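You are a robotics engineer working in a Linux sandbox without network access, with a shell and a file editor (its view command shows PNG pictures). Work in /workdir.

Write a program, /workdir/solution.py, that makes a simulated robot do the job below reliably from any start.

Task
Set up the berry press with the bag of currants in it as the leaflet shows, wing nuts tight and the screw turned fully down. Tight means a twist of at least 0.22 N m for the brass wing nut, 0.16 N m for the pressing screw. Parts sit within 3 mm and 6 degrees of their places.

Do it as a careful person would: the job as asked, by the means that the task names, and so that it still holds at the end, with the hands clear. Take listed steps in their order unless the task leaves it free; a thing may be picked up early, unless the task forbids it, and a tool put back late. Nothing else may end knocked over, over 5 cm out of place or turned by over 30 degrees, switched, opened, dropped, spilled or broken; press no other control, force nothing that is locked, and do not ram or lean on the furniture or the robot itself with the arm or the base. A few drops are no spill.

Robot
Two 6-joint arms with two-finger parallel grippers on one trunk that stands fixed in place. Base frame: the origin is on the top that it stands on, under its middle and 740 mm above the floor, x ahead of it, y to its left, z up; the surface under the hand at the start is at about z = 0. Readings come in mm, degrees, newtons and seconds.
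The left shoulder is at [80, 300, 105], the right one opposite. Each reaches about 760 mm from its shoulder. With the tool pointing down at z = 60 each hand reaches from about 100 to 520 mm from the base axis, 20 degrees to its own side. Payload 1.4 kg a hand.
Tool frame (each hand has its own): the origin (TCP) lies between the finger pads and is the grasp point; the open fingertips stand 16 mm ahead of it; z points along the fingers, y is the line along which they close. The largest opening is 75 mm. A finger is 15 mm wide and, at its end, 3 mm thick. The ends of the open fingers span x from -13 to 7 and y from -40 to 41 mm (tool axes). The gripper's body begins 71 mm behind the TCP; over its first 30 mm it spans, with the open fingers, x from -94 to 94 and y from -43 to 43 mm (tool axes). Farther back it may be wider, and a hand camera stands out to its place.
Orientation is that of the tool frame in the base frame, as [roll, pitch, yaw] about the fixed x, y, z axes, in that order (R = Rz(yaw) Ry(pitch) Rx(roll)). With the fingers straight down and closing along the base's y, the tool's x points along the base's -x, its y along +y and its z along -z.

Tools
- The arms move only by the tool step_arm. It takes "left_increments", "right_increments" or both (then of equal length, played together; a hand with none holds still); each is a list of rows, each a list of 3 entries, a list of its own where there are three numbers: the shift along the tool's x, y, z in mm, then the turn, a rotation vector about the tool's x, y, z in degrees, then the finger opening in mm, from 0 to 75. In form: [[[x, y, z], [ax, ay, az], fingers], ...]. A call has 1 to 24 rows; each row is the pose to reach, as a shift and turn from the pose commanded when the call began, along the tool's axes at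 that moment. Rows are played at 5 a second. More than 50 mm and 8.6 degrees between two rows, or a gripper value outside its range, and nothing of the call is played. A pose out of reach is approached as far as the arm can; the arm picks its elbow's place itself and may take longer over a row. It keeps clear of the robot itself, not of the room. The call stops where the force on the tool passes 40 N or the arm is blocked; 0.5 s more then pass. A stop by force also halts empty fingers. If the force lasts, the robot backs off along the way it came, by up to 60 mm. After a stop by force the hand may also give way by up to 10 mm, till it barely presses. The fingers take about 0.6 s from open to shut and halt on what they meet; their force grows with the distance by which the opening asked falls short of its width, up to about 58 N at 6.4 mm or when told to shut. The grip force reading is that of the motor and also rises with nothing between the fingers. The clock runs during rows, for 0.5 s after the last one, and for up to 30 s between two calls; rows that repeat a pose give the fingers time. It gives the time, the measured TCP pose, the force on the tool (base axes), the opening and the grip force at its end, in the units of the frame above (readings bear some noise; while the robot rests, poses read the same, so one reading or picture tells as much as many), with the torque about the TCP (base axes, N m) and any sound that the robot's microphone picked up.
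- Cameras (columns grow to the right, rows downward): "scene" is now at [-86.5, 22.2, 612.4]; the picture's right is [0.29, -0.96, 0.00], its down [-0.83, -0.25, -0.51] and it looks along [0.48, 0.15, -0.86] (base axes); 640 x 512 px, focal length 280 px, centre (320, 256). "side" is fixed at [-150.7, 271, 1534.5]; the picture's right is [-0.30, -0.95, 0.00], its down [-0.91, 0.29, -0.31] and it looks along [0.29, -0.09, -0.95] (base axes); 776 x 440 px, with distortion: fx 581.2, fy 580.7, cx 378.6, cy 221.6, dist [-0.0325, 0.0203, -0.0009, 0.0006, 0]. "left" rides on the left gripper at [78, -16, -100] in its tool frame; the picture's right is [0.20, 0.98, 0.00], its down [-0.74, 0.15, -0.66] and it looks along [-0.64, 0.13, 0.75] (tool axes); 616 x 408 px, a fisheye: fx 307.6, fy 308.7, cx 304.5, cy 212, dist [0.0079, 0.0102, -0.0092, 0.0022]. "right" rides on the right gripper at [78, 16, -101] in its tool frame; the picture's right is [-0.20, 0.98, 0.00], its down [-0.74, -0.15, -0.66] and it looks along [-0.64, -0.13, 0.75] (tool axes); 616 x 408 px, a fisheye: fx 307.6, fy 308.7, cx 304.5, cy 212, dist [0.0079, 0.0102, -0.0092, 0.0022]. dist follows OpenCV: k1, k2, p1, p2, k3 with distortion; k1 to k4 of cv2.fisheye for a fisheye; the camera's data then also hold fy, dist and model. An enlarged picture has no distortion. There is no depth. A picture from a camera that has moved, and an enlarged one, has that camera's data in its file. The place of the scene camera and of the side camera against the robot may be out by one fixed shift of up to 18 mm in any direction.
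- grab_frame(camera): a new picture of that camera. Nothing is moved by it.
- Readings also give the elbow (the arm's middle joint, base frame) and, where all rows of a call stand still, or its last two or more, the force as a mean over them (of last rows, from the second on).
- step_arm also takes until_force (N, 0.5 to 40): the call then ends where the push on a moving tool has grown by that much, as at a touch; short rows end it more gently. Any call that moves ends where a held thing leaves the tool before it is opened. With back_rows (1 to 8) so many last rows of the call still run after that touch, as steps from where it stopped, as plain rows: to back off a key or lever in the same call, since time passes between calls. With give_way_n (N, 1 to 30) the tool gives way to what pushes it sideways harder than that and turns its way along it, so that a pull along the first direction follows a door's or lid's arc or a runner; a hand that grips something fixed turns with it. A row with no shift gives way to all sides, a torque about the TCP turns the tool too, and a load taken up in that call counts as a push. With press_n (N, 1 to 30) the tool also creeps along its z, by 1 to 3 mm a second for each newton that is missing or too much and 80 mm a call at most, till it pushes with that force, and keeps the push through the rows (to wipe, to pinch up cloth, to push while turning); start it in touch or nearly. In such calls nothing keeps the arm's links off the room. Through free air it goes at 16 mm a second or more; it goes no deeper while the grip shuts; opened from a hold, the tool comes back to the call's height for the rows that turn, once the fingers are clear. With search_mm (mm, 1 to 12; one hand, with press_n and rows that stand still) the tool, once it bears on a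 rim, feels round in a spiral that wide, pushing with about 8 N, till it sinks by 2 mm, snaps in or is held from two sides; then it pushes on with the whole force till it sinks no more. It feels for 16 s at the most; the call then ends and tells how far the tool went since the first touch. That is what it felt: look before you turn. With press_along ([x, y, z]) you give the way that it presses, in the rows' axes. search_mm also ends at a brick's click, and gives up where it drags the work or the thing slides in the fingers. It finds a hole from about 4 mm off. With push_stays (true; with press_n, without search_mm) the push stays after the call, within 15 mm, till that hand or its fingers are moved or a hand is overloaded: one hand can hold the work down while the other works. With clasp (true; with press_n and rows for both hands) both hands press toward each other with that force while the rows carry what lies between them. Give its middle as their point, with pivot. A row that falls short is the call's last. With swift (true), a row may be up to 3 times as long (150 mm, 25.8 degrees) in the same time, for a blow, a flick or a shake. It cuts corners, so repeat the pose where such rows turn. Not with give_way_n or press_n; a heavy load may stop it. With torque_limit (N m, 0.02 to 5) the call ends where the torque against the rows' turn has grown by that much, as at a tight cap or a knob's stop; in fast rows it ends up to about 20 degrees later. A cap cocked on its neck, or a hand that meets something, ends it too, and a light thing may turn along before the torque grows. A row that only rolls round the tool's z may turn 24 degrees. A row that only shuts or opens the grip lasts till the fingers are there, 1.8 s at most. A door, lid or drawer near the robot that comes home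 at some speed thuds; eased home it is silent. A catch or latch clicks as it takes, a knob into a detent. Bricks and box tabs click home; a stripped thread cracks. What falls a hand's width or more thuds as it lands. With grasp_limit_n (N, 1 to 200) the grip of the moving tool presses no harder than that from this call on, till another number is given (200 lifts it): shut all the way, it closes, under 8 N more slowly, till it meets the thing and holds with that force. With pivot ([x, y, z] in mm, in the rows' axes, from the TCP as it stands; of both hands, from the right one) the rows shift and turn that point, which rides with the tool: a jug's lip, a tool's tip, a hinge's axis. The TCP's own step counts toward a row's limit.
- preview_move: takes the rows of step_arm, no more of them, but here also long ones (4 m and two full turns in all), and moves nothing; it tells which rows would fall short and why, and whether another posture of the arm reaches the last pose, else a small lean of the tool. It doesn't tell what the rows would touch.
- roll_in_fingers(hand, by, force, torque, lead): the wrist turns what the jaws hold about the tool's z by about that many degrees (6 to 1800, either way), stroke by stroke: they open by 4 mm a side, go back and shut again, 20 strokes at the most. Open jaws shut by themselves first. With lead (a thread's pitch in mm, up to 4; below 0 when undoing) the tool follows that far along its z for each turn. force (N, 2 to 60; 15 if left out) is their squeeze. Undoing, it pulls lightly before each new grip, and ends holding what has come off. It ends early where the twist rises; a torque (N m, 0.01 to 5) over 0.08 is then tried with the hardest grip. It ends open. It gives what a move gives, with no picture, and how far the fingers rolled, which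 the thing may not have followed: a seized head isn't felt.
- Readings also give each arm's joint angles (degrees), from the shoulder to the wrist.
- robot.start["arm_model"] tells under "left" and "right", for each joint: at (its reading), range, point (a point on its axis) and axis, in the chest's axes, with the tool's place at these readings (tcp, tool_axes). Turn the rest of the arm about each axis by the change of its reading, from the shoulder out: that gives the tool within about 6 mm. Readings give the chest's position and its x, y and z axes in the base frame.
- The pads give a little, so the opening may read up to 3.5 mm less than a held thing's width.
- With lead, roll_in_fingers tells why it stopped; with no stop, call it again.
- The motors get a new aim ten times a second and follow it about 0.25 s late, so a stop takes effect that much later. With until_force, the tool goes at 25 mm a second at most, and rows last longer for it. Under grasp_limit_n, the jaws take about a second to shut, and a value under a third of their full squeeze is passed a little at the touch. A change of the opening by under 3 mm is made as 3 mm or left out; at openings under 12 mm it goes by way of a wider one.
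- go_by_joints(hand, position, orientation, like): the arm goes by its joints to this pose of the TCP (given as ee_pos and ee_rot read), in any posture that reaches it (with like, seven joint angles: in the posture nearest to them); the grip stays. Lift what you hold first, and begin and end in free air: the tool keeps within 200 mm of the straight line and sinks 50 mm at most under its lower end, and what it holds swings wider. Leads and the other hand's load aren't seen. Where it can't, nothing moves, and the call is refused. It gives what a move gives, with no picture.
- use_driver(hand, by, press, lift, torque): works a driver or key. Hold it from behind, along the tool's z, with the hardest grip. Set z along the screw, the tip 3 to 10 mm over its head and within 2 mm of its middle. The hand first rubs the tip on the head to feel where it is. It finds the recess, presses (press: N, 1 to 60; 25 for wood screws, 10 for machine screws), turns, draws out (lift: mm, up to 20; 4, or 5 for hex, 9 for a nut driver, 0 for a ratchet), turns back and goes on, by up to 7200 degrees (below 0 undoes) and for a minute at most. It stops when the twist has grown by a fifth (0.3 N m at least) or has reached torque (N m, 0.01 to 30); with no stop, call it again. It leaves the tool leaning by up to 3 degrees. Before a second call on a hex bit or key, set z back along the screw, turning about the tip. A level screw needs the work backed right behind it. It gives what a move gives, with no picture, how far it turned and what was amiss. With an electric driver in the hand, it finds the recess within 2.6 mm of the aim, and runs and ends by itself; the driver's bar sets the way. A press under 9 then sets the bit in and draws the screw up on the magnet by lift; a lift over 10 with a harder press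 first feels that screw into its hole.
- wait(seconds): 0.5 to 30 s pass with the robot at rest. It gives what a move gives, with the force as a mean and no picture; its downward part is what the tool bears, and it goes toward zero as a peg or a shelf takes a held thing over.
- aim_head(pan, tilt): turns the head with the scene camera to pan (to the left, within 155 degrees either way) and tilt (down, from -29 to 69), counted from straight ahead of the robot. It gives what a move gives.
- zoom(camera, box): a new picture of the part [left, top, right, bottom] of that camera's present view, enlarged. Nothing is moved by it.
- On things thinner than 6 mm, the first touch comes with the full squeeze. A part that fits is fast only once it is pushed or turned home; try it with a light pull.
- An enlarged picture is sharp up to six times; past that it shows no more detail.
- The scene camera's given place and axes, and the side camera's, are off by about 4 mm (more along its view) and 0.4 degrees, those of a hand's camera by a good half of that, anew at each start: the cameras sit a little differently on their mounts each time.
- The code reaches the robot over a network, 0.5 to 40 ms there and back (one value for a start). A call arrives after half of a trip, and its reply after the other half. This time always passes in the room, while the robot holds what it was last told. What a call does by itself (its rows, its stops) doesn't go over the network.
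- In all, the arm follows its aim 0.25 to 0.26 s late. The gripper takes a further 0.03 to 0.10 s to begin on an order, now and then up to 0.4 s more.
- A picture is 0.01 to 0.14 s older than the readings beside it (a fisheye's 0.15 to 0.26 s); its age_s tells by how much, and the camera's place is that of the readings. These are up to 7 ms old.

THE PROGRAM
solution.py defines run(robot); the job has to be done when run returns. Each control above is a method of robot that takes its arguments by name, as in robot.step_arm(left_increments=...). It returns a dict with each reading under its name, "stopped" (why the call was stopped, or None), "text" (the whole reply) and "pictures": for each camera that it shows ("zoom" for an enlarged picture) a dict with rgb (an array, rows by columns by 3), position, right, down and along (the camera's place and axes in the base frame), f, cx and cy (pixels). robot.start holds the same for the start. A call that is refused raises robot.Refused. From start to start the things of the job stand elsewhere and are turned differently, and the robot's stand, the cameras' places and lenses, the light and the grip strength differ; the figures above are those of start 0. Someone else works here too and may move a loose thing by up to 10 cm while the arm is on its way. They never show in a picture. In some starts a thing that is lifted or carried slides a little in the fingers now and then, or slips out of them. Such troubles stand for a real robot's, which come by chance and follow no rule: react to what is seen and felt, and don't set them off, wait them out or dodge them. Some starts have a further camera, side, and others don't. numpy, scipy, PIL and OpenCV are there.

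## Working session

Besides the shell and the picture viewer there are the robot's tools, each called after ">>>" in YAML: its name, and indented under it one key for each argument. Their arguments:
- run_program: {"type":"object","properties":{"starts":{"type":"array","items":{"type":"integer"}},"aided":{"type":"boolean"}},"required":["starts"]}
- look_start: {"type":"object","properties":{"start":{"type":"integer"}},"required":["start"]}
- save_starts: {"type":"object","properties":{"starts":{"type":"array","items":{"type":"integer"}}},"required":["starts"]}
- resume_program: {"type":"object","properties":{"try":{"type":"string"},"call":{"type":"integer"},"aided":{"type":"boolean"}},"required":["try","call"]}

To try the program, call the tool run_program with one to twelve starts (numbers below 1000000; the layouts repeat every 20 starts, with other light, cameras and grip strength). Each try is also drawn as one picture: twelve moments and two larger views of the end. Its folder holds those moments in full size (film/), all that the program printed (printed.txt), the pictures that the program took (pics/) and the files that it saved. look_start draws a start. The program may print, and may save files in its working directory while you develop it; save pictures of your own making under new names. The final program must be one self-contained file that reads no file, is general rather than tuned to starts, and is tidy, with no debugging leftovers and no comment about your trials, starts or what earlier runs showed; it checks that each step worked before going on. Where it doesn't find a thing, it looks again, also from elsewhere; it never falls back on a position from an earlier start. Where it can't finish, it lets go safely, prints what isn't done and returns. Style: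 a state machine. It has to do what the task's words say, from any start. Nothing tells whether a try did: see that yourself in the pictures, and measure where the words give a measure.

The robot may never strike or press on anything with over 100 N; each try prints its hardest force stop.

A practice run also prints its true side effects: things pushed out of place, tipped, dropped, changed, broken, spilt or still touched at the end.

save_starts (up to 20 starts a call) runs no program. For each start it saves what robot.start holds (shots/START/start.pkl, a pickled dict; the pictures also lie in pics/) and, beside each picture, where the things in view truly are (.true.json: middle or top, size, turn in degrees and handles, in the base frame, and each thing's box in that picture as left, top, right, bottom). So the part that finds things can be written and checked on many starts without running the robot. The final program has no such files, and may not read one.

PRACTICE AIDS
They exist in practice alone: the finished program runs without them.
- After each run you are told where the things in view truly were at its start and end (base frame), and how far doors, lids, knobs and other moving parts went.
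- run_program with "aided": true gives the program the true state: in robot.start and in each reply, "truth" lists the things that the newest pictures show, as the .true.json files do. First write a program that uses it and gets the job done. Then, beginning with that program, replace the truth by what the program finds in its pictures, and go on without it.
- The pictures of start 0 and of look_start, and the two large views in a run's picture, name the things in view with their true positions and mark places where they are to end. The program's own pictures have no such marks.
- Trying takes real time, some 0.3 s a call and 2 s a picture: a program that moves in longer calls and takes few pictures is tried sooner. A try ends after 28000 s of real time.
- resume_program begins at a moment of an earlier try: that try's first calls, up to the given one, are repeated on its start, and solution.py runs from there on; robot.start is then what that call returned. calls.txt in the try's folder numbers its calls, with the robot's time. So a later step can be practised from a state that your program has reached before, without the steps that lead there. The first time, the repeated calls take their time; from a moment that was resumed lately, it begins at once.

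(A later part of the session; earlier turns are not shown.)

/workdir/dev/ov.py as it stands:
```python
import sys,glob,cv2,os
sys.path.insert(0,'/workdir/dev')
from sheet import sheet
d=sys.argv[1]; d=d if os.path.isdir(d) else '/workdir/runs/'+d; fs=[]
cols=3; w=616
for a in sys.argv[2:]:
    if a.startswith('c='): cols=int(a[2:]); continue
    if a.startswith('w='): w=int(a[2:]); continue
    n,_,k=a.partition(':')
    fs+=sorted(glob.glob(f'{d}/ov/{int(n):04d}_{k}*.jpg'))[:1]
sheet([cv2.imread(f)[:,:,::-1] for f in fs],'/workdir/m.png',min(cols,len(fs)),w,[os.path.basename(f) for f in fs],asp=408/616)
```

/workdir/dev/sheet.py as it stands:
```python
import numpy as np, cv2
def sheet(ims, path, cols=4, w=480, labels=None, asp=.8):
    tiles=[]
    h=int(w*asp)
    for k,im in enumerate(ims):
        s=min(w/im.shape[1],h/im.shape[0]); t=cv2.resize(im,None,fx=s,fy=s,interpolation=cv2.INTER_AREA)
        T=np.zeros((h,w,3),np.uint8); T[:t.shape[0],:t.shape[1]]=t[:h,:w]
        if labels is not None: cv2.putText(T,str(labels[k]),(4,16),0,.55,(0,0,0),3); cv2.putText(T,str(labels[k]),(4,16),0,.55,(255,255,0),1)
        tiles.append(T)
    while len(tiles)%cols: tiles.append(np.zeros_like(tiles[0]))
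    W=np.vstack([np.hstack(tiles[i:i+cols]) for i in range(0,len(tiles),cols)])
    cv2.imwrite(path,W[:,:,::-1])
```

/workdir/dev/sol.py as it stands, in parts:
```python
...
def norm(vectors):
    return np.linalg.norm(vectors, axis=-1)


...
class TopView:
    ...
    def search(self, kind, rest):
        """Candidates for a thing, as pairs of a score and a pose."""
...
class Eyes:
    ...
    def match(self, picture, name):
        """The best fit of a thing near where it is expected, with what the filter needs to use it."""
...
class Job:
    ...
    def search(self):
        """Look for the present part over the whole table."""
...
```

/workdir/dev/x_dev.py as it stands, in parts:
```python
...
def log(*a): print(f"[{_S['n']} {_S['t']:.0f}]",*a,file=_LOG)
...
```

View /workdir/m.png

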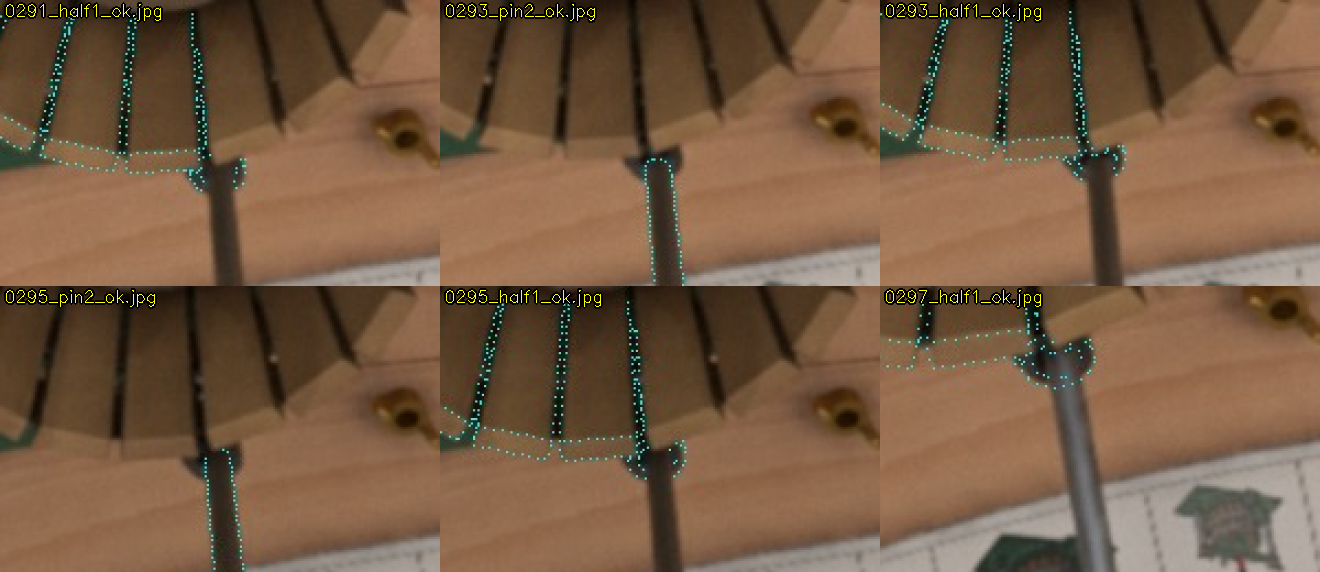

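```bash
cd /workdir/dev; for s in 35 30 31 33 34; do echo "-- $s"; grep -E "see . pin . .*on (left|right)" /workdir/runs/030_start$s/log.txt | awk '{n=substr($1,2)+0; if (n-last>12) {c=0; print ""} last=n; if (c++<4) print}' | sed 's/  */ /g; s/ OK//; s/see //' | cut -c1-150; done
```

```text
-- 35

[243 309] r pin 1 q0.85 n108 inn 2.4 -1.7 -1.4 0.8 -1.0 -0.8 | on right 0.7 -1.1 0.5 0.5 -1.4 0.4 | at 175.3 -581.0 49.8
[246 315] r pin 1 q0.53 n109 inn 0.6 1.4 -0.7 0.1 1.0 -0.7 | on right 2.3 -0.5 -0.4 0.9 -0.2 0.4 | press -77.3 3.8 132.0 0.7 1.2 16.0
[248 318] r pin 1 q0.60 n105 inn 0.3 0.4 -0.1 -0.2 0.0 0.5 | on right 2.6 -0.3 -0.4 0.8 -0.2 0.4 | press -72.4 0.3 117.7 -0.4 0.8 15.4
[250 320] r pin 1 q0.60 n107 inn -0.3 0.5 0.5 -0.3 -0.4 1.1 | on right 2.6 -0.1 -0.3 0.8 -0.4 0.4 | press -70.7 -0.9 118.2 -0.2 -0.0 15.4

[286 357] r pin 2 q0.83 n107 inn 2.8 -2.2 -1.6 0.8 -0.2 0.6 | on right 1.1 -1.4 -0.5 0.3 -0.8 0.4 | at 149.7 -530.8 50.0
[289 363] r pin 2 q0.82 n105 inn 3.2 1.2 -3.3 0.2 1.1 0.2 | on right 4.1 -0.8 -3.2 0.7 -0.1 0.4 | press 74.4 3.3 130.8 0.8 0.3 0.1
[291 365] r pin 2 q0.74 n101 inn -0.1 0.3 0.6 -0.5 0.2 -0.3 | on right 4.3 -0.6 -2.8 0.5 0.2 0.4 | press 68.7 2.2 116.9 -0.1 0.9 0.4
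[293 367] r pin 2 q0.73 n107 inn 0.9 0.2 -0.6 -0.3 -0.1 0.1 | on right 4.6 -0.5 -3.1 0.5 0.0 0.4 | press 72.1 1.8 119.1 -0.2 -0.2 0.5
-- 30

[175 246] r pin 1 q0.82 n103 inn 3.0 0.4 -0.9 -1.3 -1.2 0.9 | on right 2.9 0.6 -0.2 -1.1 -1.6 -0.3 | at 230.3 -406.8 49.8
[177 251] r pin 1 q0.79 n101 inn -3.9 -0.7 1.1 -0.6 1.9 -3.1 | on right 0.7 0.4 0.5 -1.6 0.5 -0.4 | press -75.2 3.2 132.7 -0.7 1.6 27.3
[179 253] r pin 1 q0.72 n98 inn -0.9 -0.2 0.5 -0.1 -0.3 -3.4 | on right 0.1 0.3 0.6 -1.7 0.4 -0.4 | press -73.4 4.0 118.5 -0.5 0.6 27.2
[181 255] r pin 1 q0.61 n104 inn 0.1 -0.3 -0.5 1.0 1.9 0.2 | on right 0.3 0.2 0.7 -1.4 1.6 -0.5 | press -72.8 5.5 117.8 0.2 1.0 27.1

[221 293] r pin 2 q0.75 n115 inn 1.8 1.2 -0.2 -0.6 -1.4 1.0 | on right 2.1 0.8 -0.7 -0.3 -1.1 0.2 | at 246.3 -354.0 49.7
[223 298] r pin 2 q0.88 n113 inn 0.5 -0.9 -0.6 0.0 0.1 -0.4 | on right 2.6 0.4 -1.4 -0.5 -1.2 0.2 | press 72.6 -0.7 131.5 -0.2 -0.2 0.0
[225 300] r pin 2 q0.84 n108 inn -0.6 -0.2 0.1 0.3 1.2 0.5 | on right 2.3 0.3 -1.1 -0.4 -0.4 0.2 | press 69.5 -1.4 115.6 -0.5 1.4 -0.3
[227 301] r pin 2 q0.84 n109 inn 0.1 0.1 -0.2 0.2 -0.2 0.1 | on right 2.3 0.3 -1.3 -0.3 -0.6 0.2 | press 71.4 0.3 118.1 0.1 0.2 -0.9
-- 31

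[182 227] r pin 1 q0.84 n112 inn 2.3 0.4 -1.6 -2.5 -1.1 -0.7 | on right 1.6 0.5 -1.0 -2.3 -1.0 -0.2 | at 241.6 -398.8 49.1
[184 232] r pin 1 q0.61 n100 inn -0.0 -1.0 0.8 -0.4 0.8 0.3 | on right 1.8 0.3 -0.2 -2.8 -0.3 -0.2 | press -74.3 2.6 136.4 -0.2 0.3 44.7
[186 234] r pin 1 q0.57 n97 inn 1.8 -0.2 -1.1 0.6 -0.7 0.6 | on right 2.1 0.2 -0.4 -2.5 -1.2 -0.3 | press -72.7 3.5 117.4 0.3 -0.1 43.6
[188 236] r pin 1 q0.58 n92 inn -1.3 -0.1 0.8 0.2 0.7 1.0 | on right 1.6 0.1 0.0 -2.5 -0.6 -0.3 | press -72.4 3.5 111.0 -0.0 0.4 43.5

[220 266] r pin 2 q0.90 n110 inn 2.9 0.1 -0.8 -1.2 -0.9 -0.2 | on right 1.9 0.3 -0.8 -1.0 -0.7 -0.1 | at 246.9 -342.9 49.4
[222 271] r pin 2 q0.90 n110 inn 1.6 -0.2 -0.8 -0.1 0.4 -0.6 | on right 3.7 0.3 -1.6 -1.2 -0.6 -0.1 | press 74.2 -1.2 130.7 -0.4 0.3 14.7
[224 273] r pin 2 q0.84 n106 inn -0.3 -0.3 -0.1 -0.1 0.3 -1.2 | on right 3.6 0.2 -1.7 -1.3 -0.4 -0.1 | press 71.1 -1.8 117.4 -0.4 0.4 14.9
[226 275] r pin 2 q0.87 n113 inn -0.2 0.1 -0.1 -0.1 0.1 -0.2 | on right 3.5 0.3 -1.8 -1.3 -0.3 -0.1 | press 72.4 0.0 117.4 -0.2 0.5 14.8
-- 33

[141 220] r pin 1 q0.85 n100 inn 2.7 -0.6 -0.7 0.9 -1.3 -0.0 | on right 0.5 -0.4 0.4 0.7 -1.6 0.1 | at 190.6 -447.3 50.7
[144 227] r pin 1 q0.58 n105 inn -2.8 1.5 3.7 -0.8 -1.4 2.9 | on right -0.1 0.2 2.0 0.5 -1.9 0.3 | press -75.1 1.4 136.3 0.6 -0.4 31.0
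[146 229] r pin 1 q0.57 n101 inn -1.5 0.9 1.1 -1.2 -1.3 -0.3 | on right -0.6 0.6 2.1 0.1 -2.4 0.3 | press -74.1 -2.8 117.5 -0.6 0.0 30.3
[148 231] r pin 1 q0.66 n102 inn 1.8 0.3 -2.4 -0.5 1.3 -0.0 | on right 0.4 0.7 1.0 -0.1 -1.7 0.3 | press -69.2 -1.7 118.1 -0.6 0.3 29.7

[186 272] r pin 2 q0.90 n108 inn 2.6 -0.6 -1.1 2.1 -0.8 0.2 | on right 1.5 -0.7 0.4 1.6 -1.7 0.2 | at 157.5 -399.1 49.8
[189 278] r pin 2 q0.93 n112 inn 2.8 1.7 -1.7 0.2 1.2 1.4 | on right 5.5 0.2 -1.7 2.1 -0.7 0.2 | press 76.2 0.2 129.9 0.7 1.1 -0.1
[191 280] r pin 2 q0.87 n110 inn 0.0 0.5 -0.2 -0.2 0.9 0.5 | on right 5.9 0.4 -1.8 2.1 -0.1 0.2 | press 70.5 -1.8 115.9 -0.5 1.1 -0.7
[193 282] r pin 2 q0.89 n115 inn -0.0 0.0 -0.4 -0.1 0.2 0.8 | on right 5.8 0.4 -2.0 2.0 0.1 0.2 | press 72.2 0.0 118.8 0.4 0.5 -0.6
-- 34

[134 189] r pin 2 q0.89 n112 inn 0.7 0.3 -0.3 1.4 -1.0 0.5 | on right 0.1 -0.1 -0.4 1.2 -1.0 0.4 | at 275.6 -307.6 50.1
[136 194] r pin 2 q0.71 n117 inn -1.0 -0.6 -0.5 0.1 3.0 -0.8 | on right 0.5 -0.2 -0.7 1.2 1.8 0.4 | press -76.3 -0.9 134.8 -0.1 2.6 31.5
[138 196] r pin 2 q0.70 n117 inn -0.0 -0.0 -0.0 0.3 0.7 -0.3 | on right 0.8 -0.3 -0.8 1.3 2.3 0.3 | press -72.0 -5.1 117.1 -0.7 1.1 30.1
[140 197] r pin 2 q0.69 n113 inn -0.2 -0.1 0.3 -0.7 -1.2 -0.9 | on right 0.8 -0.3 -0.9 1.0 1.5 0.4 | press -70.3 -0.2 118.4 -0.1 -0.7 30.2

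[170 228] r pin 1 q0.92 n124 inn 1.0 0.2 0.0 -0.1 -1.7 -0.1 | on right 1.0 0.1 1.0 -0.1 -1.7 -0.3 | at 276.9 -362.1 50.2
[172 234] r pin 1 q0.95 n122 inn 0.9 -0.9 -0.4 -0.1 0.6 2.9 | on right 1.5 -0.2 0.8 -0.3 -1.4 -0.3 | press 73.3 -1.4 132.8 0.3 0.5 14.9
[174 235] r pin 1 q0.95 n116 inn -0.2 -0.3 -0.0 0.2 1.1 2.6 | on right 2.0 -0.4 0.6 -0.3 -0.9 -0.3 | press 72.2 -2.4 115.3 -0.4 1.2 15.0
[176 237] r pin 1 q0.93 n118 inn 0.2 -0.3 -0.5 0.2 -0.0 -0.6 | on right 1.9 -0.4 0.2 -0.2 -0.9 -0.2 | press 70.3 -0.1 116.9 -0.1 0.3 15.5

[210 278] l pin 1 q0.74 n27 inn -0.6 -1.4 1.4 -1.9 -0.9 0.0 | on left -0.8 -0.1 0.1 -1.6 -1.3 -0.6 | press 75.9 -2.6 52.5 -3.0 -0.9 0.1
[212 279] l pin 1 q0.78 n34 inn -2.6 -0.9 1.4 -0.4 0.9 -0.4 | on left -1.0 -0.3 0.1 -1.9 -0.8 -0.6 | press 73.8 -1.2 54.1 -1.0 0.0 -0.2
[214 281] l pin 1 q0.68 n24 inn -2.1 -0.5 1.3 -0.3 0.5 0.2 | on left -1.3 -0.3 0.4 -2.0 -0.5 -0.7 | press 72.9 -1.3 53.7 -0.5 0.1 0.2
[216 282] l pin 1 q0.70 n28 inn -1.1 -0.1 0.5 0.4 0.3 0.8 | on left -1.5 -0.3 0.4 -2.0 -0.3 -0.6 | press 72.8 -0.8 53.8 -0.2 -0.0 0.1
```

```bash
cd /workdir/dev; cat > sstat.py <<'E'
import glob,re,sys,numpy as np
np.set_printoptions(precision=1,suppress=True)
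for f in sorted(glob.glob('/workdir/runs/*/log.txt')):
    run=f.split('/')[-2]
    if int(run[:3])<int(sys.argv[1]): continue
    state=None; last={}
    for l in open(f):
        m=re.match(r'\[(\d+) \d+\] == (\w+)',l)
        if m:
            state=m[2]
            if state=='grasp': last={}
            continue
        if 'held thing left' in l and '>' in l: print(run,l.split(']')[0],'DROP',state,re.search(r'@ \S+ \S+ \S+',l)[0],list(last))
        m=re.match(r'\[(\d+) \d+\]\s+see . (\w+ ?\d?) (OK|NO) q(\S+) n\d+ inn (.*) \| on (left|right) (.*?) \|',l)
        if m:
            v=np.array(m[7].split(),float); d=v-last.get(m[2],0); last[m[2]]=v
            if state in('carry','grasp') and (np.linalg.norm(d[:3])>3.5 or np.linalg.norm(d[3:5])>4 or m[3]=='NO'): print(run,m[1],state,m[2],m[3],m[4],d)
E
python3 sstat.py 18 | grep -v "030_start29\|030_start35 3" | head -70
```

```text
020_start0 173 grasp pin 2 NO 0.43 [ 0.1 -0.   0.  -0.   0.1 -0.3]
027_start21 627 carry screw OK 0.85 [ 3.5  0.1 -0.3  0.2  1.   0.2]
027_start21 662 carry screw OK 0.64 [-1.3 -0.4  4.  -0.4  2.3  0.6]
027_start22 111 carry half 2 OK 0.59 [-1.1 -0.1 -0.3  0.5  9.3  0.3]
027_start22 [126 192 DROP fit @ 368.2 182.9 188.1 ['half 2']
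027_start26 123 carry half 2 OK 0.71 [-1.3  0.3 -8.6  0.8  2.6 -1.9]
030_start28 [110 158 DROP grasp @ 175.7 318.2 120.6 []
030_start28 [139 201 DROP carry @ 252.6 369.1 221.7 ['half 1']
030_start32 [198 254 DROP carry @ 374.4 -147.3 260.3 ['pin 2']
030_start33 189 carry pin 2 OK 0.93 [ 4.   0.9 -2.1  0.5  1.   0. ]
030_start33 308 carry yoke OK 0.65 [ 3.   1.8 -0.5 -0.7 -0.3  8.2]
030_start35 [62 100 DROP carry @ 502.9 197.6 110.1 ['grid']
030_start35 90 carry grid OK 0.62 [ 0.1  0.1 -3.7  1.  -0.7 -0.2]
030_start35 161 carry half 1 OK 0.65 [-1.   0.2 -5.   1.7 -6.  -0.2]
030_start35 [176 254 DROP fit @ 361.6 -209.9 158.5 ['half 1']
030_start35 289 carry pin 2 OK 0.82 [ 3.   0.6 -2.7  0.4  0.7  0. ]
```

```bash
cd /workdir/dev; grep -E "== (approach|check)" /workdir/runs/030_start33/log.txt | cut -c1-90 | sed -n 4,18p; W=250 ./tr 030_start33 205 300 'half|bag|disc' | grep -vE "== (grasp|release|fit|carry)" | sed 's/ | -*0\.[0-9] -*0\.[0-9] -*0\.[0-9] g/ g/; s/ OK q/ q/g; s/ gap \([0-9.]*\) [0-9.]* / g\1/' | cut -c1-225 | head -50
```

```text
[99 157] == check | left half half 2  wall 226
[102 165] == approach | right half half 1 left lean 40 w6.4 cost 3.4 final True wall 233
[125 199] == check | right half half 1  wall 283
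[128 208] == approach | front pin pin 1 right lean 24 w14.8 cost 1.2 final True wall 293
[174 258] == check | front pin pin 1  wall 407
[177 260] == approach | back pin pin 2 right lean 32 w14.8 cost 2.3 final True wall 413
[217 305] == check | back pin pin 2  wall 540
[222 316] == approach | bag bag left lean 32 w17 cost 1.3 final True wall 554
[254 349] == check | bag bag  wall 611
[257 358] == approach | disc disc right lean 16 w37 cost 1.3 final True wall 619
[293 399] == check | disc disc  wall 683
[294 399] == approach | yoke yoke right lean 24 w33.8 cost 2.1 final True wall 685
[323 431] == check | yoke yoke  wall 740
[324 431] == approach | left nut nut 1 right lean 32 w21 cost 2.1 final True wall 742
[346 455] == check | left nut nut 1  wall 780
 => r half 2 q0.59 0.4 -0.2 36.4 0.1 -0.1 89.4 => r half 1 q0.56 0.2 -0.3 36.2 0.0 -0.3 -89.3
[206 297] >r 2r 3.9 0.9 0.7 | 0.0 1.0 0.1 g0 F 0.1 -2.0 -0.6 g13.4 => r half 2 q0.59 0.1 0.1 36.4 0.2 -0.1 89.5 => r half 1 q0.59 -0.3 -0.2 36.2 0.0 -0.3 -89.0
[208 298] >r 2r 2.9 0.5 -0.4 g0 F 2.9 0.5 1.3 g13.4 => r half 2 q0.58 -0.2 0.4 36.4 0.2 -0.1 89.7 => r half 1 q0.57 -0.8 -0.1 36.3 0.0 -0.3 -88.7
[210 299] >r 2r 2.4 0.2 -0.8 g0 F 4.3 2.4 1.6 g13.4 => r half 2 q0.58 -1.3 0.6 36.4 0.2 -0.1 89.9 => r half 1 q0.50 -1.2 -0.6 36.2 0.0 -0.3 -89.0
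[212 300] >r 2r 0.8 -0.4 -0.8 g0 F 5.3 2.8 0.1 g13.4 => r half 2 q0.57 -1.7 0.7 36.4 0.2 -0.1 90.0 => r half 1 q0.49 -1.4 -0.7 36.2 0.0 -0.3 -89.0
[214 302] >r 2r 0.4 -0.4 -0.7 g0 F 2.5 1.6 -0.4 g13.4 => r half 2 q0.58 -2.1 0.7 36.4 0.2 -0.1 90.0 => r half 1 q0.50 -1.6 -0.8 36.2 0.0 -0.3 -89.1
[216 303] >r 1r 0.0 -0.0 0.0 g29 F 1.8 2.4 1.2 g28.4
[217 305] >r 5r -7.3 1.0 -38.3 | -0.1 1.3 -0.2 g29 F -2.6 -2.4 -2.6 g28.4
[217 305] == check | back pin pin 2 => r half 2 q0.60 -2.0 0.8 36.4 0.2 -0.1 90.0 => r half 1 q0.63 -1.6 -0.6 36.2 0.0 -0.3 -89.1
[219 308] >r 11r 66.3 -40.1 -71.0 | -6.4 8.2 -58.5 g29 F 2.3 2.4 2.2 g28.4 => r half 2 q0.65 -2.2 0.6 36.4 0.2 -0.1 89.8 => r half 1 q0.58 -1.6 -0.3 36.2 0.0 -0.3 -89.5
[220 308] == plan | bag pin 2
[221 314] >r 24r 732.8 -99.2 -138.9 | 65.2 16.7 139.5 g29 F 0.4 2.7 1.1 g28.4
[222 316] >r 6r 19.4 -175.1 -3.2 | 12.2 -2.1 18.3 g29 F -0.3 -0.4 0.6 g28.4
[222 316] == approach | bag bag left lean 32 w17 cost 1.3 final True
[223 321] >l 24r 615.8 -284.0 -444.6 | 76.0 8.2 99.2 g37 F 2.7 0.5 -0.6 g37.2
[224 322] >l 4r 34.3 -82.7 -8.3 | 6.7 1.6 10.0 g37 F 2.4 -1.3 0.8 g37.2 => l bag q0.49 439.0 150.3 0.0
[226 324] >l 5r 3.5 3.6 24.7 g37 F -0.5 0.0 2.0 g37.2 => l bag q0.45 439.1 150.0 0.0
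[228 326] >l 5r 6.2 -0.1 19.1 g37 F -0.9 -0.7 1.3 g37.2 => l bag q0.46 439.0 149.7 0.0
[230 328] >l 3r 0.0 0.0 0.0 g0 grasp_limit_n=20 F -1.7 -0.3 0.5 g17.6
[231 330] >l 4r -13.3 -1.9 -21.1 g0 F 0.7 -1.3 -5.4 g17.6 => l bag q0.45 435.1 152.3 18.5
[233 334] >l 14r -20.0 -218.1 -120.5 | 16.0 1.7 25.4 g0 F 0.8 -1.9 -0.6 g17.6 => l bag q0.45 -4.0 2.0 146.7 -0.0 0.0 -45.2
[235 335] >l 4r 4.5 2.1 14.3 g0 F 3.4 -4.0 0.0 g17.6 => l bag q0.45 -1.8 1.3 129.2 0.4 0.5 -45.1
[237 338] >l 10r 21.8 3.8 38.1 g0 until_force=14 F 3.3 -4.0 -0.4 g17.6 => l bag q0.55 0.7 0.6 85.1 0.5 0.3 -45.0
[239 340] >l 8r 16.3 2.4 27.6 g0 until_force=14 F 2.8 -3.4 -1.8 g17.6 => l bag q0.69 1.9 0.0 53.6 0.1 -0.2 -44.8
[241 341] >l 2r 2.6 0.1 5.4 g0 F -2.4 3.5 -4.9 g17.6 => l bag q0.70 2.0 -0.5 49.4 0.2 -0.3 -44.8
[243 342] >l 2r 1.5 -0.4 0.5 g0 F 1.1 -2.1 -1.9 g17.6 => l bag q0.69 1.7 -0.2 48.4 0.1 -0.3 -44.8
[245 343] >l 2r 0.8 -0.6 -0.1 g0 F -2.2 3.7 -4.9 g17.6 => l bag q0.70 2.1 -0.5 48.0 0.1 -0.2 -44.8
[247 344] >l 2r 1.1 -0.5 -0.4 g0 F 0.0 -0.6 -2.7 g17.6 => l bag q0.66 1.8 -1.0 47.9 0.0 -0.1 -45.0
[249 346] >l 2r 1.1 -0.4 -0.6 g0 F 2.3 -3.1 -2.7 g17.6 => l bag q0.67 1.3 -0.1 46.4 0.0 -0.2 -45.1
[251 346] >l 2r -0.2 -0.5 -1.1 g0 F -1.3 2.1 -5.9 g17.6 => l bag q0.67 0.7 0.4 46.8 0.2 -0.0 -45.0
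[253 348] >l 1r 0.0 0.0 -0.0 g37 F -0.1 0.1 -1.9 g36.5
[254 349] >l 5r -13.5 -2.5 -38.9 g37 F 0.5 1.1 -2.5 g36.5
[254 349] == check | bag bag => l half 2 q0.61 -2.1 0.7 36.4 0.2 -0.1 90.1 => l half 1 q0.66 -1.5 -0.3 36.2 0.0 -0.3 -89.4 => l bag q0.85 -0.4 1.8 45.7 -0.2 -0.3 -45.0
[255 349] == plan | disc bag
[256 355] >l 24r 556.3 459.0 -416.2 | -74.7 -9.5 -100.3 g37 F 1.3 2.0 1.2 g36.5
[257 358] >l 10r 82.4 337.5 -77.9 | -27.5 -2.0 -31.7 g37 F 2.1 -3.2 -1.8 g36.5
[257 358] == approach | disc disc right lean 16 w37 cost 1.3 final True
[258 363] >r 24r 578.8 433.4 -432.0 | -71.8 3.9 -109.5 g53 F -2.9 0.6 -1.3 g53.3
[259 367] >r 15r 58.5 328.1 28.4 | -23.0 5.8 -46.0 g53 F 0.9 1.3 2.2 g53.3 => r disc q0.56 486.7 -26.4 0.0
[261 368] >r 4r 0.9 -1.0 23.0 | -1.0 -0.2 -0.2 g53 F 1.5 1.9 2.1 g53.3 => r disc q0.59 486.3 -26.1 0.0
[263 370] >r 5r 3.2 0.9 17.7 g53 F 1.3 0.2 1.5 g53.3 => r disc q0.53 485.9 -25.2 0.0
[265 371] >r 2r -1.2 1.9 0.3 g53 F 6.8 1.6 3.0 g53.3 => r disc q0.58 485.6 -24.8 0.0
[267 372] >r 2r -0.8 1.5 -0.3 g53 F 7.4 1.9 3.5 g53.3 => r disc q0.59 485.4 -24.5 0.0
[269 373] >r 2r -0.9 1.2 -0.1 g53 F -3.6 -3.5 -0.9 g53.3 => r disc q0.57 485.4 -24.5 0.0
[271 374] >r 3r 0.0 0.0 0.0 g0 grasp_limit_n=60 F -0.3 -1.6 0.0 g37.1
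[272 376] >r 4r -8.8 0.1 -23.4 g0 F -6.7 -4.2 -7.5 g37.1 => r disc q0.50 482.9 -23.0 21.3
[274 381] >r 17r 44.3 104.8 -148.5 | 4.2 -0.0 14.4 g0 F -3.6 -3.7 -8.1 g37.1 => r half 2 q0.66 -2.1 0.8 36.4 0.2 -0.1 90.2 => r half 1 q0.65 -1.5 -0.2 36.3 0.0 -0.3 -89.7 => r disc q0.53 -5.0 -0.9 146.9 -0.5 0.3 44.6
[276 383] >r 5r 3.4 -1.6 15.6 g0 F 4.0 3.0 -2.0 g37.1 => r half 2 q0.68 -2.2 1.0 36.4 0.2 -0.1 90.1 => r half 1 q0.64 -1.5 -0.1 36.3 0.0 -0.3 -89.8 => r disc q0.50 -3.7 0.8 129.3 -0.5 1.0 45.1
[278 385] >r 5r -1.0 -1.6 -1.4 | -0.1 -1.0 -0.0 g0 F 3.2 4.2 -3.3 g37.1 => r half 2 q0.71 -2.1 1.3 36.4 0.2 -0.1 90.3 => r half 1 q0.64 -1.6 -0.2 36.3 0.0 -0.3 -89.9 => r disc q0.66 -4.2 -2.1 130.6 -0.1 -1.5 46.8
[280 387] >r 5r -3.6 -0.2 1.6 | -0.0 1.4 1.8 g0 F 1.1 -0.1 -4.8 g37.1 => r half 2 q0.68 -2.1 1.2 36.4 0.1 -0.1 90.2 => r half 1 q0.68 -1.6 -0.1 36.3 0.0 -0.3 -89.9 => r disc q0.50 -0.3 2.0 133.0 -0.4 1.4 45.9
```

```bash
cd /workdir/dev; W=250 ./tr 030_start33 190 216 'pin' | grep -vE "== (grasp|release|fit|carry)" | sed 's/ | -*0\.[0-9] -*0\.[0-9] -*0\.[0-9] g/ g/; s/ OK q/ q/g; s/ gap \([0-9.]*\) [0-9.]* / g\1/' | cut -c1-150; grep -E "see . half" /workdir/runs/030_start33/log.txt | awk '{n=substr($1,2)+0} n>285' | sed 's/  */ /g; s/ inn .*| press/ /' | cut -c1-70 | paste - - | awk 'NR%2==1'; W=250 ./tr 030_start33 640 676 'screw' | sed 's/ | -*0\.[0-9] -*0\.[0-9] -*0\.[0-9] g/ g/; s/ OK q/ q/g; s/ gap \([0-9.]*\) [0-9.]* / g\1/' | cut -c1-170
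```

```text
[190 280] >r 5r 9.9 -0.1 6.7 | 0.6 -1.1 -0.1 g0 F 4.4 3.7 2.0 g13.4 => r pin 2 q0.87 70.5 -1.8 115.9 -0.5 1.1 -0.7
[192 282] >r 5r -2.0 -0.1 -1.8 | -0.6 -1.1 -0.0 g0 F 1.7 3.0 0.9 g13.4 => r pin 2 q0.89 72.2 0.0 118.8 0.4 0.5 -0.6
[194 283] >r 4r -0.3 -0.6 0.2 g0 F 3.8 4.2 2.5 g13.4 => r pin 2 q0.90 73.3 -1.7 119.8 0.1 -0.2 -0.7
[196 285] >r 6r 5.2 0.1 8.2 g0 until_force=14 F 3.1 3.6 3.3 g13.4 => r pin 2 q0.87 77.5 -1.2 110.8 -0.2 -1.0 -0.1
[198 289] >r 15r 15.3 -1.0 22.4 g0 until_force=14 F -2.8 -2.9 -3.6 g13.4 => r pin 2 q0.86 76.1 -2.2 85.6 -0.7 0.3 -0.1
[200 291] >r 3r 2.4 -0.8 2.1 | -0.2 -1.3 0.1 g0 until_force=14 F 3.4 2.3 1.5 g13.4 => r pin 2 q0.87 76.9 -2.0 80.0 -0.4 -1.3 0.1
[202 294] >r 12r 12.1 -0.4 17.1 g0 until_force=14 F 2.1 2.6 1.2 g13.4 => r pin 2 q0.84 77.2 -1.5 60.6 -0.0 -1.3 0.0
[204 295] >r 2r 1.8 0.2 1.9 g0 F -0.4 -1.2 -0.2 g13.4 => r pin 2 q0.89 76.7 -1.3 60.0 -0.1 -1.1 0.1
[206 297] >r 2r 3.9 0.9 0.7 | 0.0 1.0 0.1 g0 F 0.1 -2.0 -0.6 g13.4 => r pin 2 q0.89 76.0 -0.9 58.5 -0.1 -0.7 -0.0
[208 298] >r 2r 2.9 0.5 -0.4 g0 F 2.9 0.5 1.3 g13.4 => r pin 2 q0.87 75.4 -0.2 57.6 0.0 -0.4 0.1
[210 299] >r 2r 2.4 0.2 -0.8 g0 F 4.3 2.4 1.6 g13.4 => r pin 2 q0.70 74.0 0.5 56.6 -0.1 -0.4 -0.2
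[212 300] >r 2r 0.8 -0.4 -0.8 g0 F 5.3 2.8 0.1 g13.4 => r pin 2 q0.64 74.1 0.6 56.4 0.0 -0.7 -0.2
[214 302] >r 2r 0.4 -0.4 -0.7 g0 F 2.5 1.6 -0.4 g13.4 => r pin 2 q0.67 73.1 0.5 57.3 -0.1 -0.3 -0.2
[216 303] >r 1r 0.0 -0.0 0.0 g29 F 1.8 2.4 1.2 g28.4

[287 392] see r half 2 OK q0.67 n141  -2.2 1.2 36.4 0.1 -0.1 90.1	[287 392] see r half 1 OK q0.64 n358  -1.7 0.1 36.4 0.0 -0.3 -89.9
[291 396] see r half 2 OK q0.66 n276  -1.8 0.9 36.4 0.1 -0.1 90.0	[291 396] see r half 1 OK q0.60 n537  -1.7 -0.0 36.4 0.0 -0.3 -89.8
[324 431] see r half 2 OK q0.66 n268  -1.7 0.5 36.4 0.1 -0.1 90.3	[324 431] see r half 1 OK q0.68 n120  -1.6 -0.1 36.4 0.0 -0.3 -89.9
[506 743] see r half 2 OK q0.60 n211  -1.5 0.3 36.4 0.1 -0.1 90.4	[506 743] see r half 1 OK q0.62 n492  -1.3 -0.2 36.4 0.0 -0.3 -89.8
[716 1083] see r half 2 OK q0.75 n85  -1.5 -0.9 36.4 0.1 -0.1 94.6	[716 1083] see r half 1 OK q0.57 n25  -1.2 0.3 36.4 0.1 -0.3 -89.5

[640 996] >r 2r 0.0 0.1 -0.0 | 0.7 -0.0 1.3 g0 F 2.7 -0.2 2.3 g18.3
[641 997] >r 2r 0.0 0.1 -0.0 | 0.7 -0.0 1.3 g0 F -1.3 -2.2 0.2 g18.5
[642 998] >r 2r 0.0 0.1 -0.0 | 0.7 -0.0 1.3 g0 F -1.3 -2.6 -0.4 g18.5
[643 999] >r 2r -0.6 0.0 0.4 | -0.9 0.0 -3.0 g0 F -0.2 -0.3 -0.2 g18.5
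[644 1000] >r 1r 0.0 0.0 0.0 g54 F -2.4 -0.7 -1.9 g54.5
[645 1001] >r 3r 1.5 2.0 0.1 | 2.4 0.5 9.8 g54 F 0.5 -1.0 1.1 g54.5
[645 1001] == leave | right nut nut 2
[646 1002] >r 5r -14.9 1.5 -28.3 g54 F -1.8 -2.1 -2.4 g54.5
[647 1002] == plan | screw nut 2
[647 1002] == approach | screw screw right lean 16 w13.4 cost 2.8 final True
[648 1006] >r 15r 169.8 -373.9 63.3 | 34.3 4.9 89.7 g29 F 0.8 -1.5 0.7 g29.5 => r screw q0.47 417.0 -568.0 6.6
[649 1006] == grasp | screw screw
[650 1008] >r 4r -2.3 0.5 23.6 g29 F -0.9 -0.1 1.0 g29.5 => r screw q0.49 416.2 -568.5 6.6
[652 1009] >r 5r 1.2 -2.0 19.3 g29 F -0.5 0.5 1.0 g29.5 => r screw q0.51 416.2 -568.4 6.6
[654 1011] >r 3r 0.0 0.0 0.0 g0 grasp_limit_n=60 F -1.8 1.7 -0.3 g13.9
[655 1012] >r 4r -6.3 1.5 -24.2 g0 F 0.5 -0.7 -4.0 g13.9 => r screw q0.63 415.2 -569.1 25.4
[656 1012] == carry | screw screw
[657 1018] >r 24r 308.4 130.7 -263.6 | 44.6 -57.1 -160.3 g0 F 0.2 0.5 -2.6 g13.9
[658 1020] >r 9r -89.9 -3.3 -91.0 | 15.5 4.5 -42.8 g0 F -0.7 -1.0 -2.0 g13.9 => r screw q0.82 -5.9 2.0 167.7 -1.9 0.8 -104.8
[659 1020] == fit | screw screw
[660 1022] >r 5r -1.0 1.2 4.8 | -0.2 1.2 1.0 g0 F -0.7 1.0 -1.1 g13.9 => r screw q0.82 -1.1 1.8 165.6 -0.1 0.3 -105.1
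[662 1024] >r 6r 0.7 0.7 0.5 g0 F -1.5 0.6 -0.4 g13.9 => r screw q0.81 0.1 0.7 166.6 -0.4 -0.2 -105.6
[664 1025] >r 3r -9.3 1.4 2.8 g0 until_force=14 F 1.2 -5.4 -4.3 g13.9 => r screw q0.80 1.4 -0.5 157.7 0.6 -0.9 -105.7
[665 1025] == release | screw screw
[666 1026] >r 1r 0.0 0.0 0.0 g29 F 0.7 -2.7 -1.8 g29.8
[667 1028] >r 5r -2.6 1.6 -39.7 g29 F 1.3 -4.9 -3.5 g29.8
[667 1028] == check | screw screw => r screw NO q0.26 1.8 -0.6 156.3 -0.0 -0.0 -105.9
[669 1032] >r 16r 71.5 31.8 14.1 | -16.8 -48.4 72.5 g29 F -0.3 0.2 1.1 g29.8heard: thud, thud => r screw NO q0.28 -0.4 0.7 124.3 0.0 0.0 89.6
[670 1032] !! Trouble the screw is not to be seen in its place
[670 1032] == recover | screw screw
[671 1037] >r 2r -0.5 -0.7 -1.5 g29 F -0.8 -1.5 -3.3 g29.8
[672 1038] >r 1r 0.0 0.0 0.0 g50 F 0.7 -0.9 0.4 g49.8
[673 1039] >r 4r -2.6 -8.2 -12.3 g50 F -1.5 -2.8 -3.8 g49.8
[673 1039] == plan | screw screw
[673 1039] == search | screw screw
[674 1045] >r 24r 635.9 313.8 -213.5 | 68.9 57.8 147.7 g50 F 0.0 -2.0 2.1 g49.8
[675 1046] >r 7r 68.0 -212.7 3.4 | 15.5 -0.1 29.6 g50 F 0.1 -2.0 1.5 g49.8
```

```bash
cd /workdir/dev; W=200 ./lg 030_start33 655 668 'see . press'; python3 ov.py 030_start33 659:screw 663:screw 663:yoke 665:screw 665:yoke 668:screw c=3 w=500
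```

```text
[655 1012] >r 4r -6.3 1.5 -24.2 g0 @ 399.1 -539.4 48.6 F 0.5 -0.7 -4.0 M -0.03 -0.09 -0.02 gap 13.9 57.2 
[656 1012] see r screw OK q0.63 n216 inn -1.0 1.0 -0.1 1.5 0.7 0.1 | at 415.2 -569.1 25.4
[656 1012] == carry | screw screw wall 1495
[657 1018] >r 24r 308.4 130.7 -263.6 | 44.6 -57.1 -160.3 g0 @ 391.1 -153.1 228.6 F 0.2 0.5 -2.6 M 0.12 0.09 0.05 gap 13.9 57.0 
[658 1020] >r 9r -89.9 -3.3 -91.0 | 15.5 4.5 -42.8 g0 @ 323.1 -47.1 218.2 F -0.7 -1.0 -2.0 M 0.02 0.12 0.00 gap 13.9 57.1 
[659 1020] see r yoke OK q0.70 n137 inn 0.3 0.8 -0.9 -0.5 -1.0 -0.2 | press -0.2 0.3 144.4 -0.2 -1.0 -0.5
[659 1020] see r screw OK q0.82 n215 inn -1.0 -0.7 -2.1 0.6 -0.3 -0.1 | press -5.9 2.0 167.7 -1.9 0.8 -104.8
[659 1020] == fit | screw screw wall 1506
[660 1022] >r 5r -1.0 1.2 4.8 | -0.2 1.2 1.0 g0 @ 326.7 -48.5 215.9 F -0.7 1.0 -1.1 M 0.03 0.09 -0.02 gap 13.9 56.6 
[661 1022] see r yoke OK q0.71 n131 inn 0.0 0.4 -0.2 -0.3 -0.7 -0.1 | press -0.2 0.5 144.3 -0.3 -1.1 -0.5
[661 1022] see r screw OK q0.82 n215 inn -0.5 0.2 0.2 -0.1 0.2 0.1 | press -1.1 1.8 165.6 -0.1 0.3 -105.1
[662 1024] >r 6r 0.7 0.7 0.5 | -0.4 0.3 -0.0 g0 @ 327.9 -49.4 216.7 F -1.5 0.6 -0.4 M -0.04 0.11 0.01 gap 13.9 57.0 
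[663 1024] see r yoke OK q0.70 n129 inn 0.2 -0.1 -0.2 -0.0 -0.6 -0.0 | press -0.0 0.6 144.3 -0.3 -1.2 -0.5
[663 1024] see r screw OK q0.81 n216 inn -0.3 -0.1 -0.1 0.1 0.0 0.1 | press 0.1 0.7 166.6 -0.4 -0.2 -105.6
[664 1025] >r 3r -9.3 1.4 2.8 | 0.2 0.1 0.3 g0 until_force=14 @ 327.6 -50.4 207.5 F 1.2 -5.4 -4.3 M 0.01 0.01 0.06 gap 13.9 56.6 
[665 1025] see r yoke OK q0.74 n133 inn -0.2 0.0 -0.4 0.1 -0.5 0.2 | press -0.1 0.6 144.1 -0.3 -1.3 -0.4
[665 1025] see r screw OK q0.80 n215 inn -0.4 0.1 -0.0 0.3 -0.0 -0.0 | press 1.4 -0.5 157.7 0.6 -0.9 -105.7
[665 1025] == release | screw screw wall 1515
[666 1026] >r 1r 0.0 0.0 0.0 g29 @ 327.5 -50.5 209.0 F 0.7 -2.7 -1.8 M -0.01 -0.03 0.03 gap 29.8 0.0 
[667 1028] >r 5r -2.6 1.6 -39.7 | -0.7 0.7 0.1 g29 @ 289.9 -42.0 214.1 F 1.3 -4.9 -3.5 M 0.04 0.11 0.01 gap 29.8 0.0 
[667 1028] == check | screw screw wall 1520
[668 1028] see r half 2 OK q0.52 n176 inn 0.1 0.3 -0.2 0.2 0.1 0.0 | press -1.6 0.5 36.4 0.1 -0.1 90.3
[668 1028] see r half 1 NO q0.36 n43 inn -0.4 -3.7 0.6 -0.6 -1.5 5.0 | press -1.3 -0.2 36.4 0.1 -0.3 -89.8
[668 1028] see r pin 1 NO | press -72.9 -1.4 53.1 -0.9 -0.2 30.2
[668 1028] see r pin 2 NO q0.00 n17 inn -0.4 -0.0 -0.2 0.0 -0.3 -0.0 | press 70.8 -0.5 52.7 -0.8 -0.4 -0.1
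[668 1028] see r screw NO q0.26 n264 inn -1.4 2.6 18.2 0.8 -0.5 -2.6 | press 1.8 -0.6 156.3 -0.0 -0.0 -105.9
```

View /workdir/m.png

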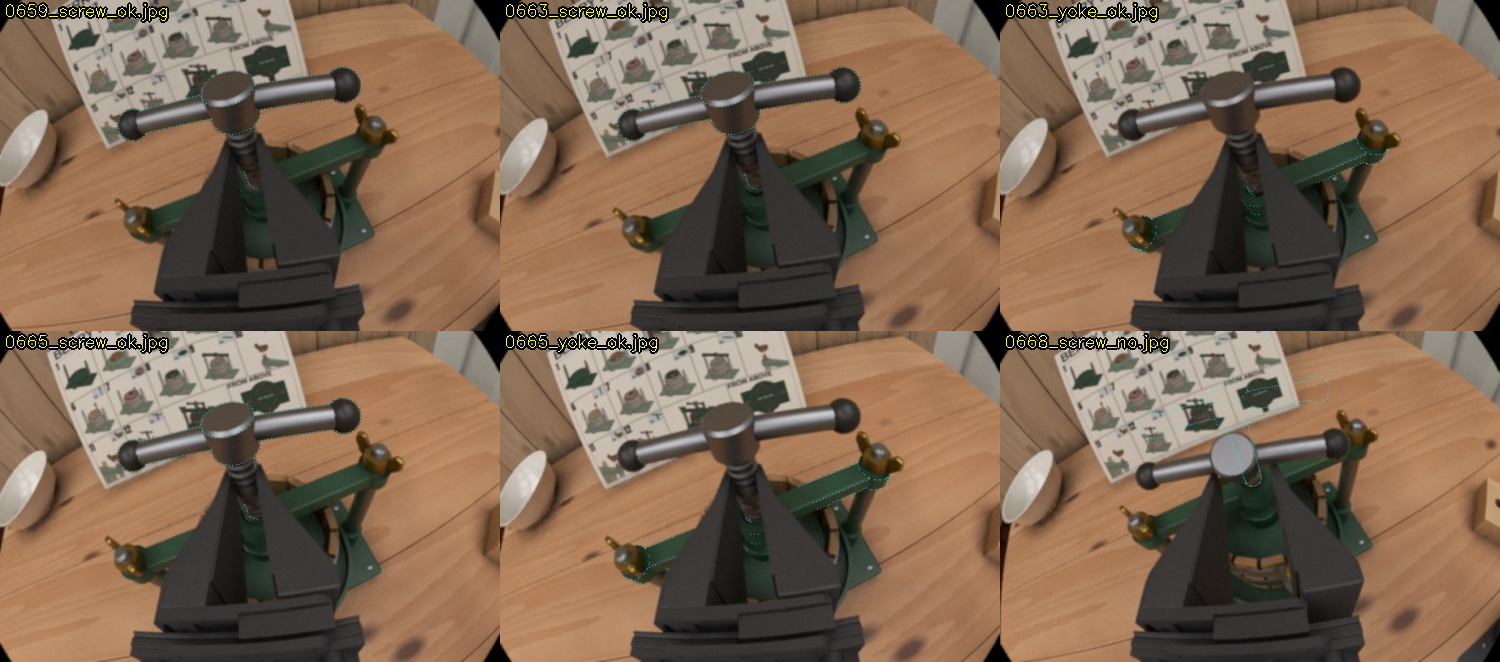

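```bash
cd /workdir/dev; for f in /workdir/runs/*/log.txt; do r=$(basename $(dirname $f)); grep -n -E "== release \| screw" $f | cut -d: -f1 | while read n; do echo -n "$r: "; sed -n "$((n-6)),$((n+14))p" $f | grep -E "see . screw|  > " | sed 's/  */ /g; s/^\[[0-9 ]*\]//; s/> step_arm . \([0-9]*r\).* g\([0-9]*\).* F \(.*\) M .* gap.*/[g\2 F \3]/; s/see . screw \(OK\|NO\) q\([0-9.]*\).*| \(press\|at\)/\1/' | head -5 | tr '\n' ' ' | cut -c1-210; echo; done; done
```

```text
022_start7:  OK 0.9 1.1 165.6 0.1 -0.1 -74.8  [g0 F -6.2 -1.0 1.2]  OK 1.5 1.0 158.6 0.6 -0.4 -74.9  [g0 F -3.7 0.2 1.8]  [g29 F -0.1 0.0 0.1] 

027_start21:  [g0 F -1.5 -2.1 -4.6]  [g0 F -0.7 -4.8 -2.1]  OK 78.1 125.0 34.0  [g0 F -0.4 2.8 -1.3]  OK 83.8 120.9 8.1 

027_start21:  OK 0.3 0.3 166.1 -0.4 0.6 -149.6  [g0 F 0.5 0.7 0.4]  OK -0.2 -0.7 159.0 -0.2 -1.1 -149.7  [g0 F 0.5 0.9 -0.3]  [g29 F -0.1 1.2 -0.1] 

027_start21:  OK 1.0 1.0 166.8 -0.1 -0.1 30.0  [g0 F 2.2 2.1 -1.1]  OK 0.8 1.7 155.8 0.8 0.0 30.1  [g40 F -0.5 1.0 -0.2]  [g40 F -1.9 -1.3 -3.2] 

027_start23:  [g0 F -1.7 -5.4 -4.3]  [g0 F -1.4 -4.6 -2.9]  OK 94.4 138.7 35.7  [g0 F -0.6 -0.3 -0.1]  OK 98.2 136.7 9.6 

027_start23:  OK 2.5 -1.6 160.3 0.4 -1.4 -134.7  [g0 F -1.9 1.8 -3.5]  [g0 F 2.2 -0.1 0.4]  OK 25.3 -4.6 135.6 8.8 -16.4 -132.4  [g29 F -2.6 1.4 -2.2] 

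027_start24:  OK 2.6 1.0 160.0 0.7 0.4 -29.6  [g0 F -2.8 -3.3 -3.2]  [g0 F -2.4 -3.7 4.9]  OK 7.1 14.4 158.7 10.4 -1.6 -29.8  [g29 F 2.1 2.5 6.0] 

027_start24:  OK 0.2 -0.5 165.1 -0.1 0.3 -60.2  [g0 F -0.7 -4.4 -1.4]  OK 0.7 0.6 158.1 0.2 -0.2 -60.2  [g29 F -0.1 -0.4 -0.9]  [g29 F -0.4 -2.0 0.9] 

030_start30:  OK -0.5 0.4 165.6 0.1 0.5 44.9  [g0 F 3.8 2.7 1.0]  OK 0.3 2.2 156.7 0.9 -0.4 44.5  [g40 F -2.0 -1.6 -2.1]  [g40 F -2.9 -1.6 -4.4] 

030_start31:  OK -0.2 0.8 166.8 -0.3 0.1 -90.2  [g0 F -0.9 -3.4 -0.3]  OK 1.4 0.3 155.6 0.4 -1.0 -89.8  [g29 F 0.4 3.4 -1.2]  [g29 F 2.0 4.3 -2.0] 

030_start33:  OK 0.1 0.7 166.6 -0.4 -0.2 -105.6  [g0 F 1.2 -5.4 -4.3]  OK 1.4 -0.5 157.7 0.6 -0.9 -105.7  [g29 F 0.7 -2.7 -1.8]  [g29 F 1.3 -4.9 -3.5] 

030_start33:  OK -0.1 0.8 166.2 -0.2 0.5 -105.6  [g0 F 1.7 -5.1 -3.7]  OK 2.5 -0.3 156.7 -0.2 -1.3 -103.6  [g0 F -2.4 -1.0 -1.5]  [g29 F -1.8 6.0 -0.4] 

030_start34:  OK -0.2 1.6 166.4 -0.1 0.7 -74.8  [g0 F 0.9 4.2 -1.5]  OK 2.0 0.6 157.0 0.6 -0.7 -75.0  [g29 F 0.3 3.3 0.0]  [g29 F 1.2 2.0 -0.5] 
```

```bash
cd /workdir/dev; sed -n 190,197p /workdir/runs/030_start33/calls.txt | cut -c1-400; W=170 ./lg 030_start33 188 200 'see . (press|half)'; ls /workdir/runs/030_start33/st | awk -F_ '$1>=185 && $1<=220' | tr '\n' ' '
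```

```text
190 279.9 s step_arm
191 280.0 s grab_frame
192 281.8 s step_arm
193 281.8 s grab_frame
194 283.3 s step_arm
195 283.4 s grab_frame
196 285.3 s step_arm
197 285.3 s grab_frame
[188 278] >r 1r 0.0 -0.0 0.0 g0 @ 412.1 -41.4 227.3 F 0.0 -0.9 -0.1 M 0.02 -0.04 0.06 gap 13.4 56.9 
[189 278] see r pin 2 OK q0.93 n112 inn 2.8 1.7 -1.7 0.2 1.2 1.4 | press 76.2 0.2 129.9 0.7 1.1 -0.1
[189 278] == fit | back pin pin 2 wall 441
[190 280] >r 5r 9.9 -0.1 6.7 | 0.6 -1.1 -0.1 g0 @ 405.6 -41.7 213.5 F 4.4 3.7 2.0 M -0.02 0.06 0.01 gap 13.4 57.3 
[191 280] see r pin 2 OK q0.87 n110 inn 0.0 0.5 -0.2 -0.2 0.9 0.5 | press 70.5 -1.8 115.9 -0.5 1.1 -0.7
[192 282] >r 5r -2.0 -0.1 -1.8 | -0.6 -1.1 -0.0 g0 @ 406.7 -41.9 216.6 F 1.7 3.0 0.9 M 0.01 0.04 -0.02 gap 13.4 57.5 
[193 282] see r pin 2 OK q0.89 n115 inn -0.0 0.0 -0.4 -0.1 0.2 0.8 | press 72.2 0.0 118.8 0.4 0.5 -0.6
[194 283] >r 4r -0.3 -0.6 0.2 | 0.1 -0.5 -0.4 g0 @ 406.8 -43.0 217.5 F 3.8 4.2 2.5 M 0.02 0.11 0.02 gap 13.4 56.8 
[195 283] see r pin 2 OK q0.90 n115 inn -0.1 0.0 0.2 -0.2 -0.3 0.9 | press 73.3 -1.7 119.8 0.1 -0.2 -0.7
[196 285] >r 6r 5.2 0.1 8.2 | -0.2 0.1 -0.4 g0 until_force=14 @ 409.3 -42.0 208.2 F 3.1 3.6 3.3 M -0.01 0.06 -0.05 gap 13.4 56.9 
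[197 285] see r pin 2 OK q0.87 n110 inn 0.6 0.3 0.3 -0.4 -0.8 1.2 | press 77.5 -1.2 110.8 -0.2 -1.0 -0.1
[198 289] >r 15r 15.3 -1.0 22.4 | -0.1 0.5 -0.0 g0 until_force=14 @ 409.7 -42.7 182.6 F -2.8 -2.9 -3.6 M 0.01 -0.04 -0.01 gap 13.4 56.6 
[199 289] see r pin 2 OK q0.86 n76 inn -1.3 0.3 -0.1 -0.5 1.3 0.6 | press 76.1 -2.2 85.6 -0.7 0.3 -0.1
[200 291] >r 3r 2.4 -0.8 2.1 | -0.2 -1.3 0.1 g0 until_force=14 @ 407.9 -42.3 177.3 F 3.4 2.3 1.5 M -0.04 0.03 0.04 gap 13.4 56.8 
0186_271.90_carry.pkl 0189_278.10_fit.pkl 0215_301.90_release.pkl 0217_304.80_check.pkl 0220_307.80_plan.pkl 
```

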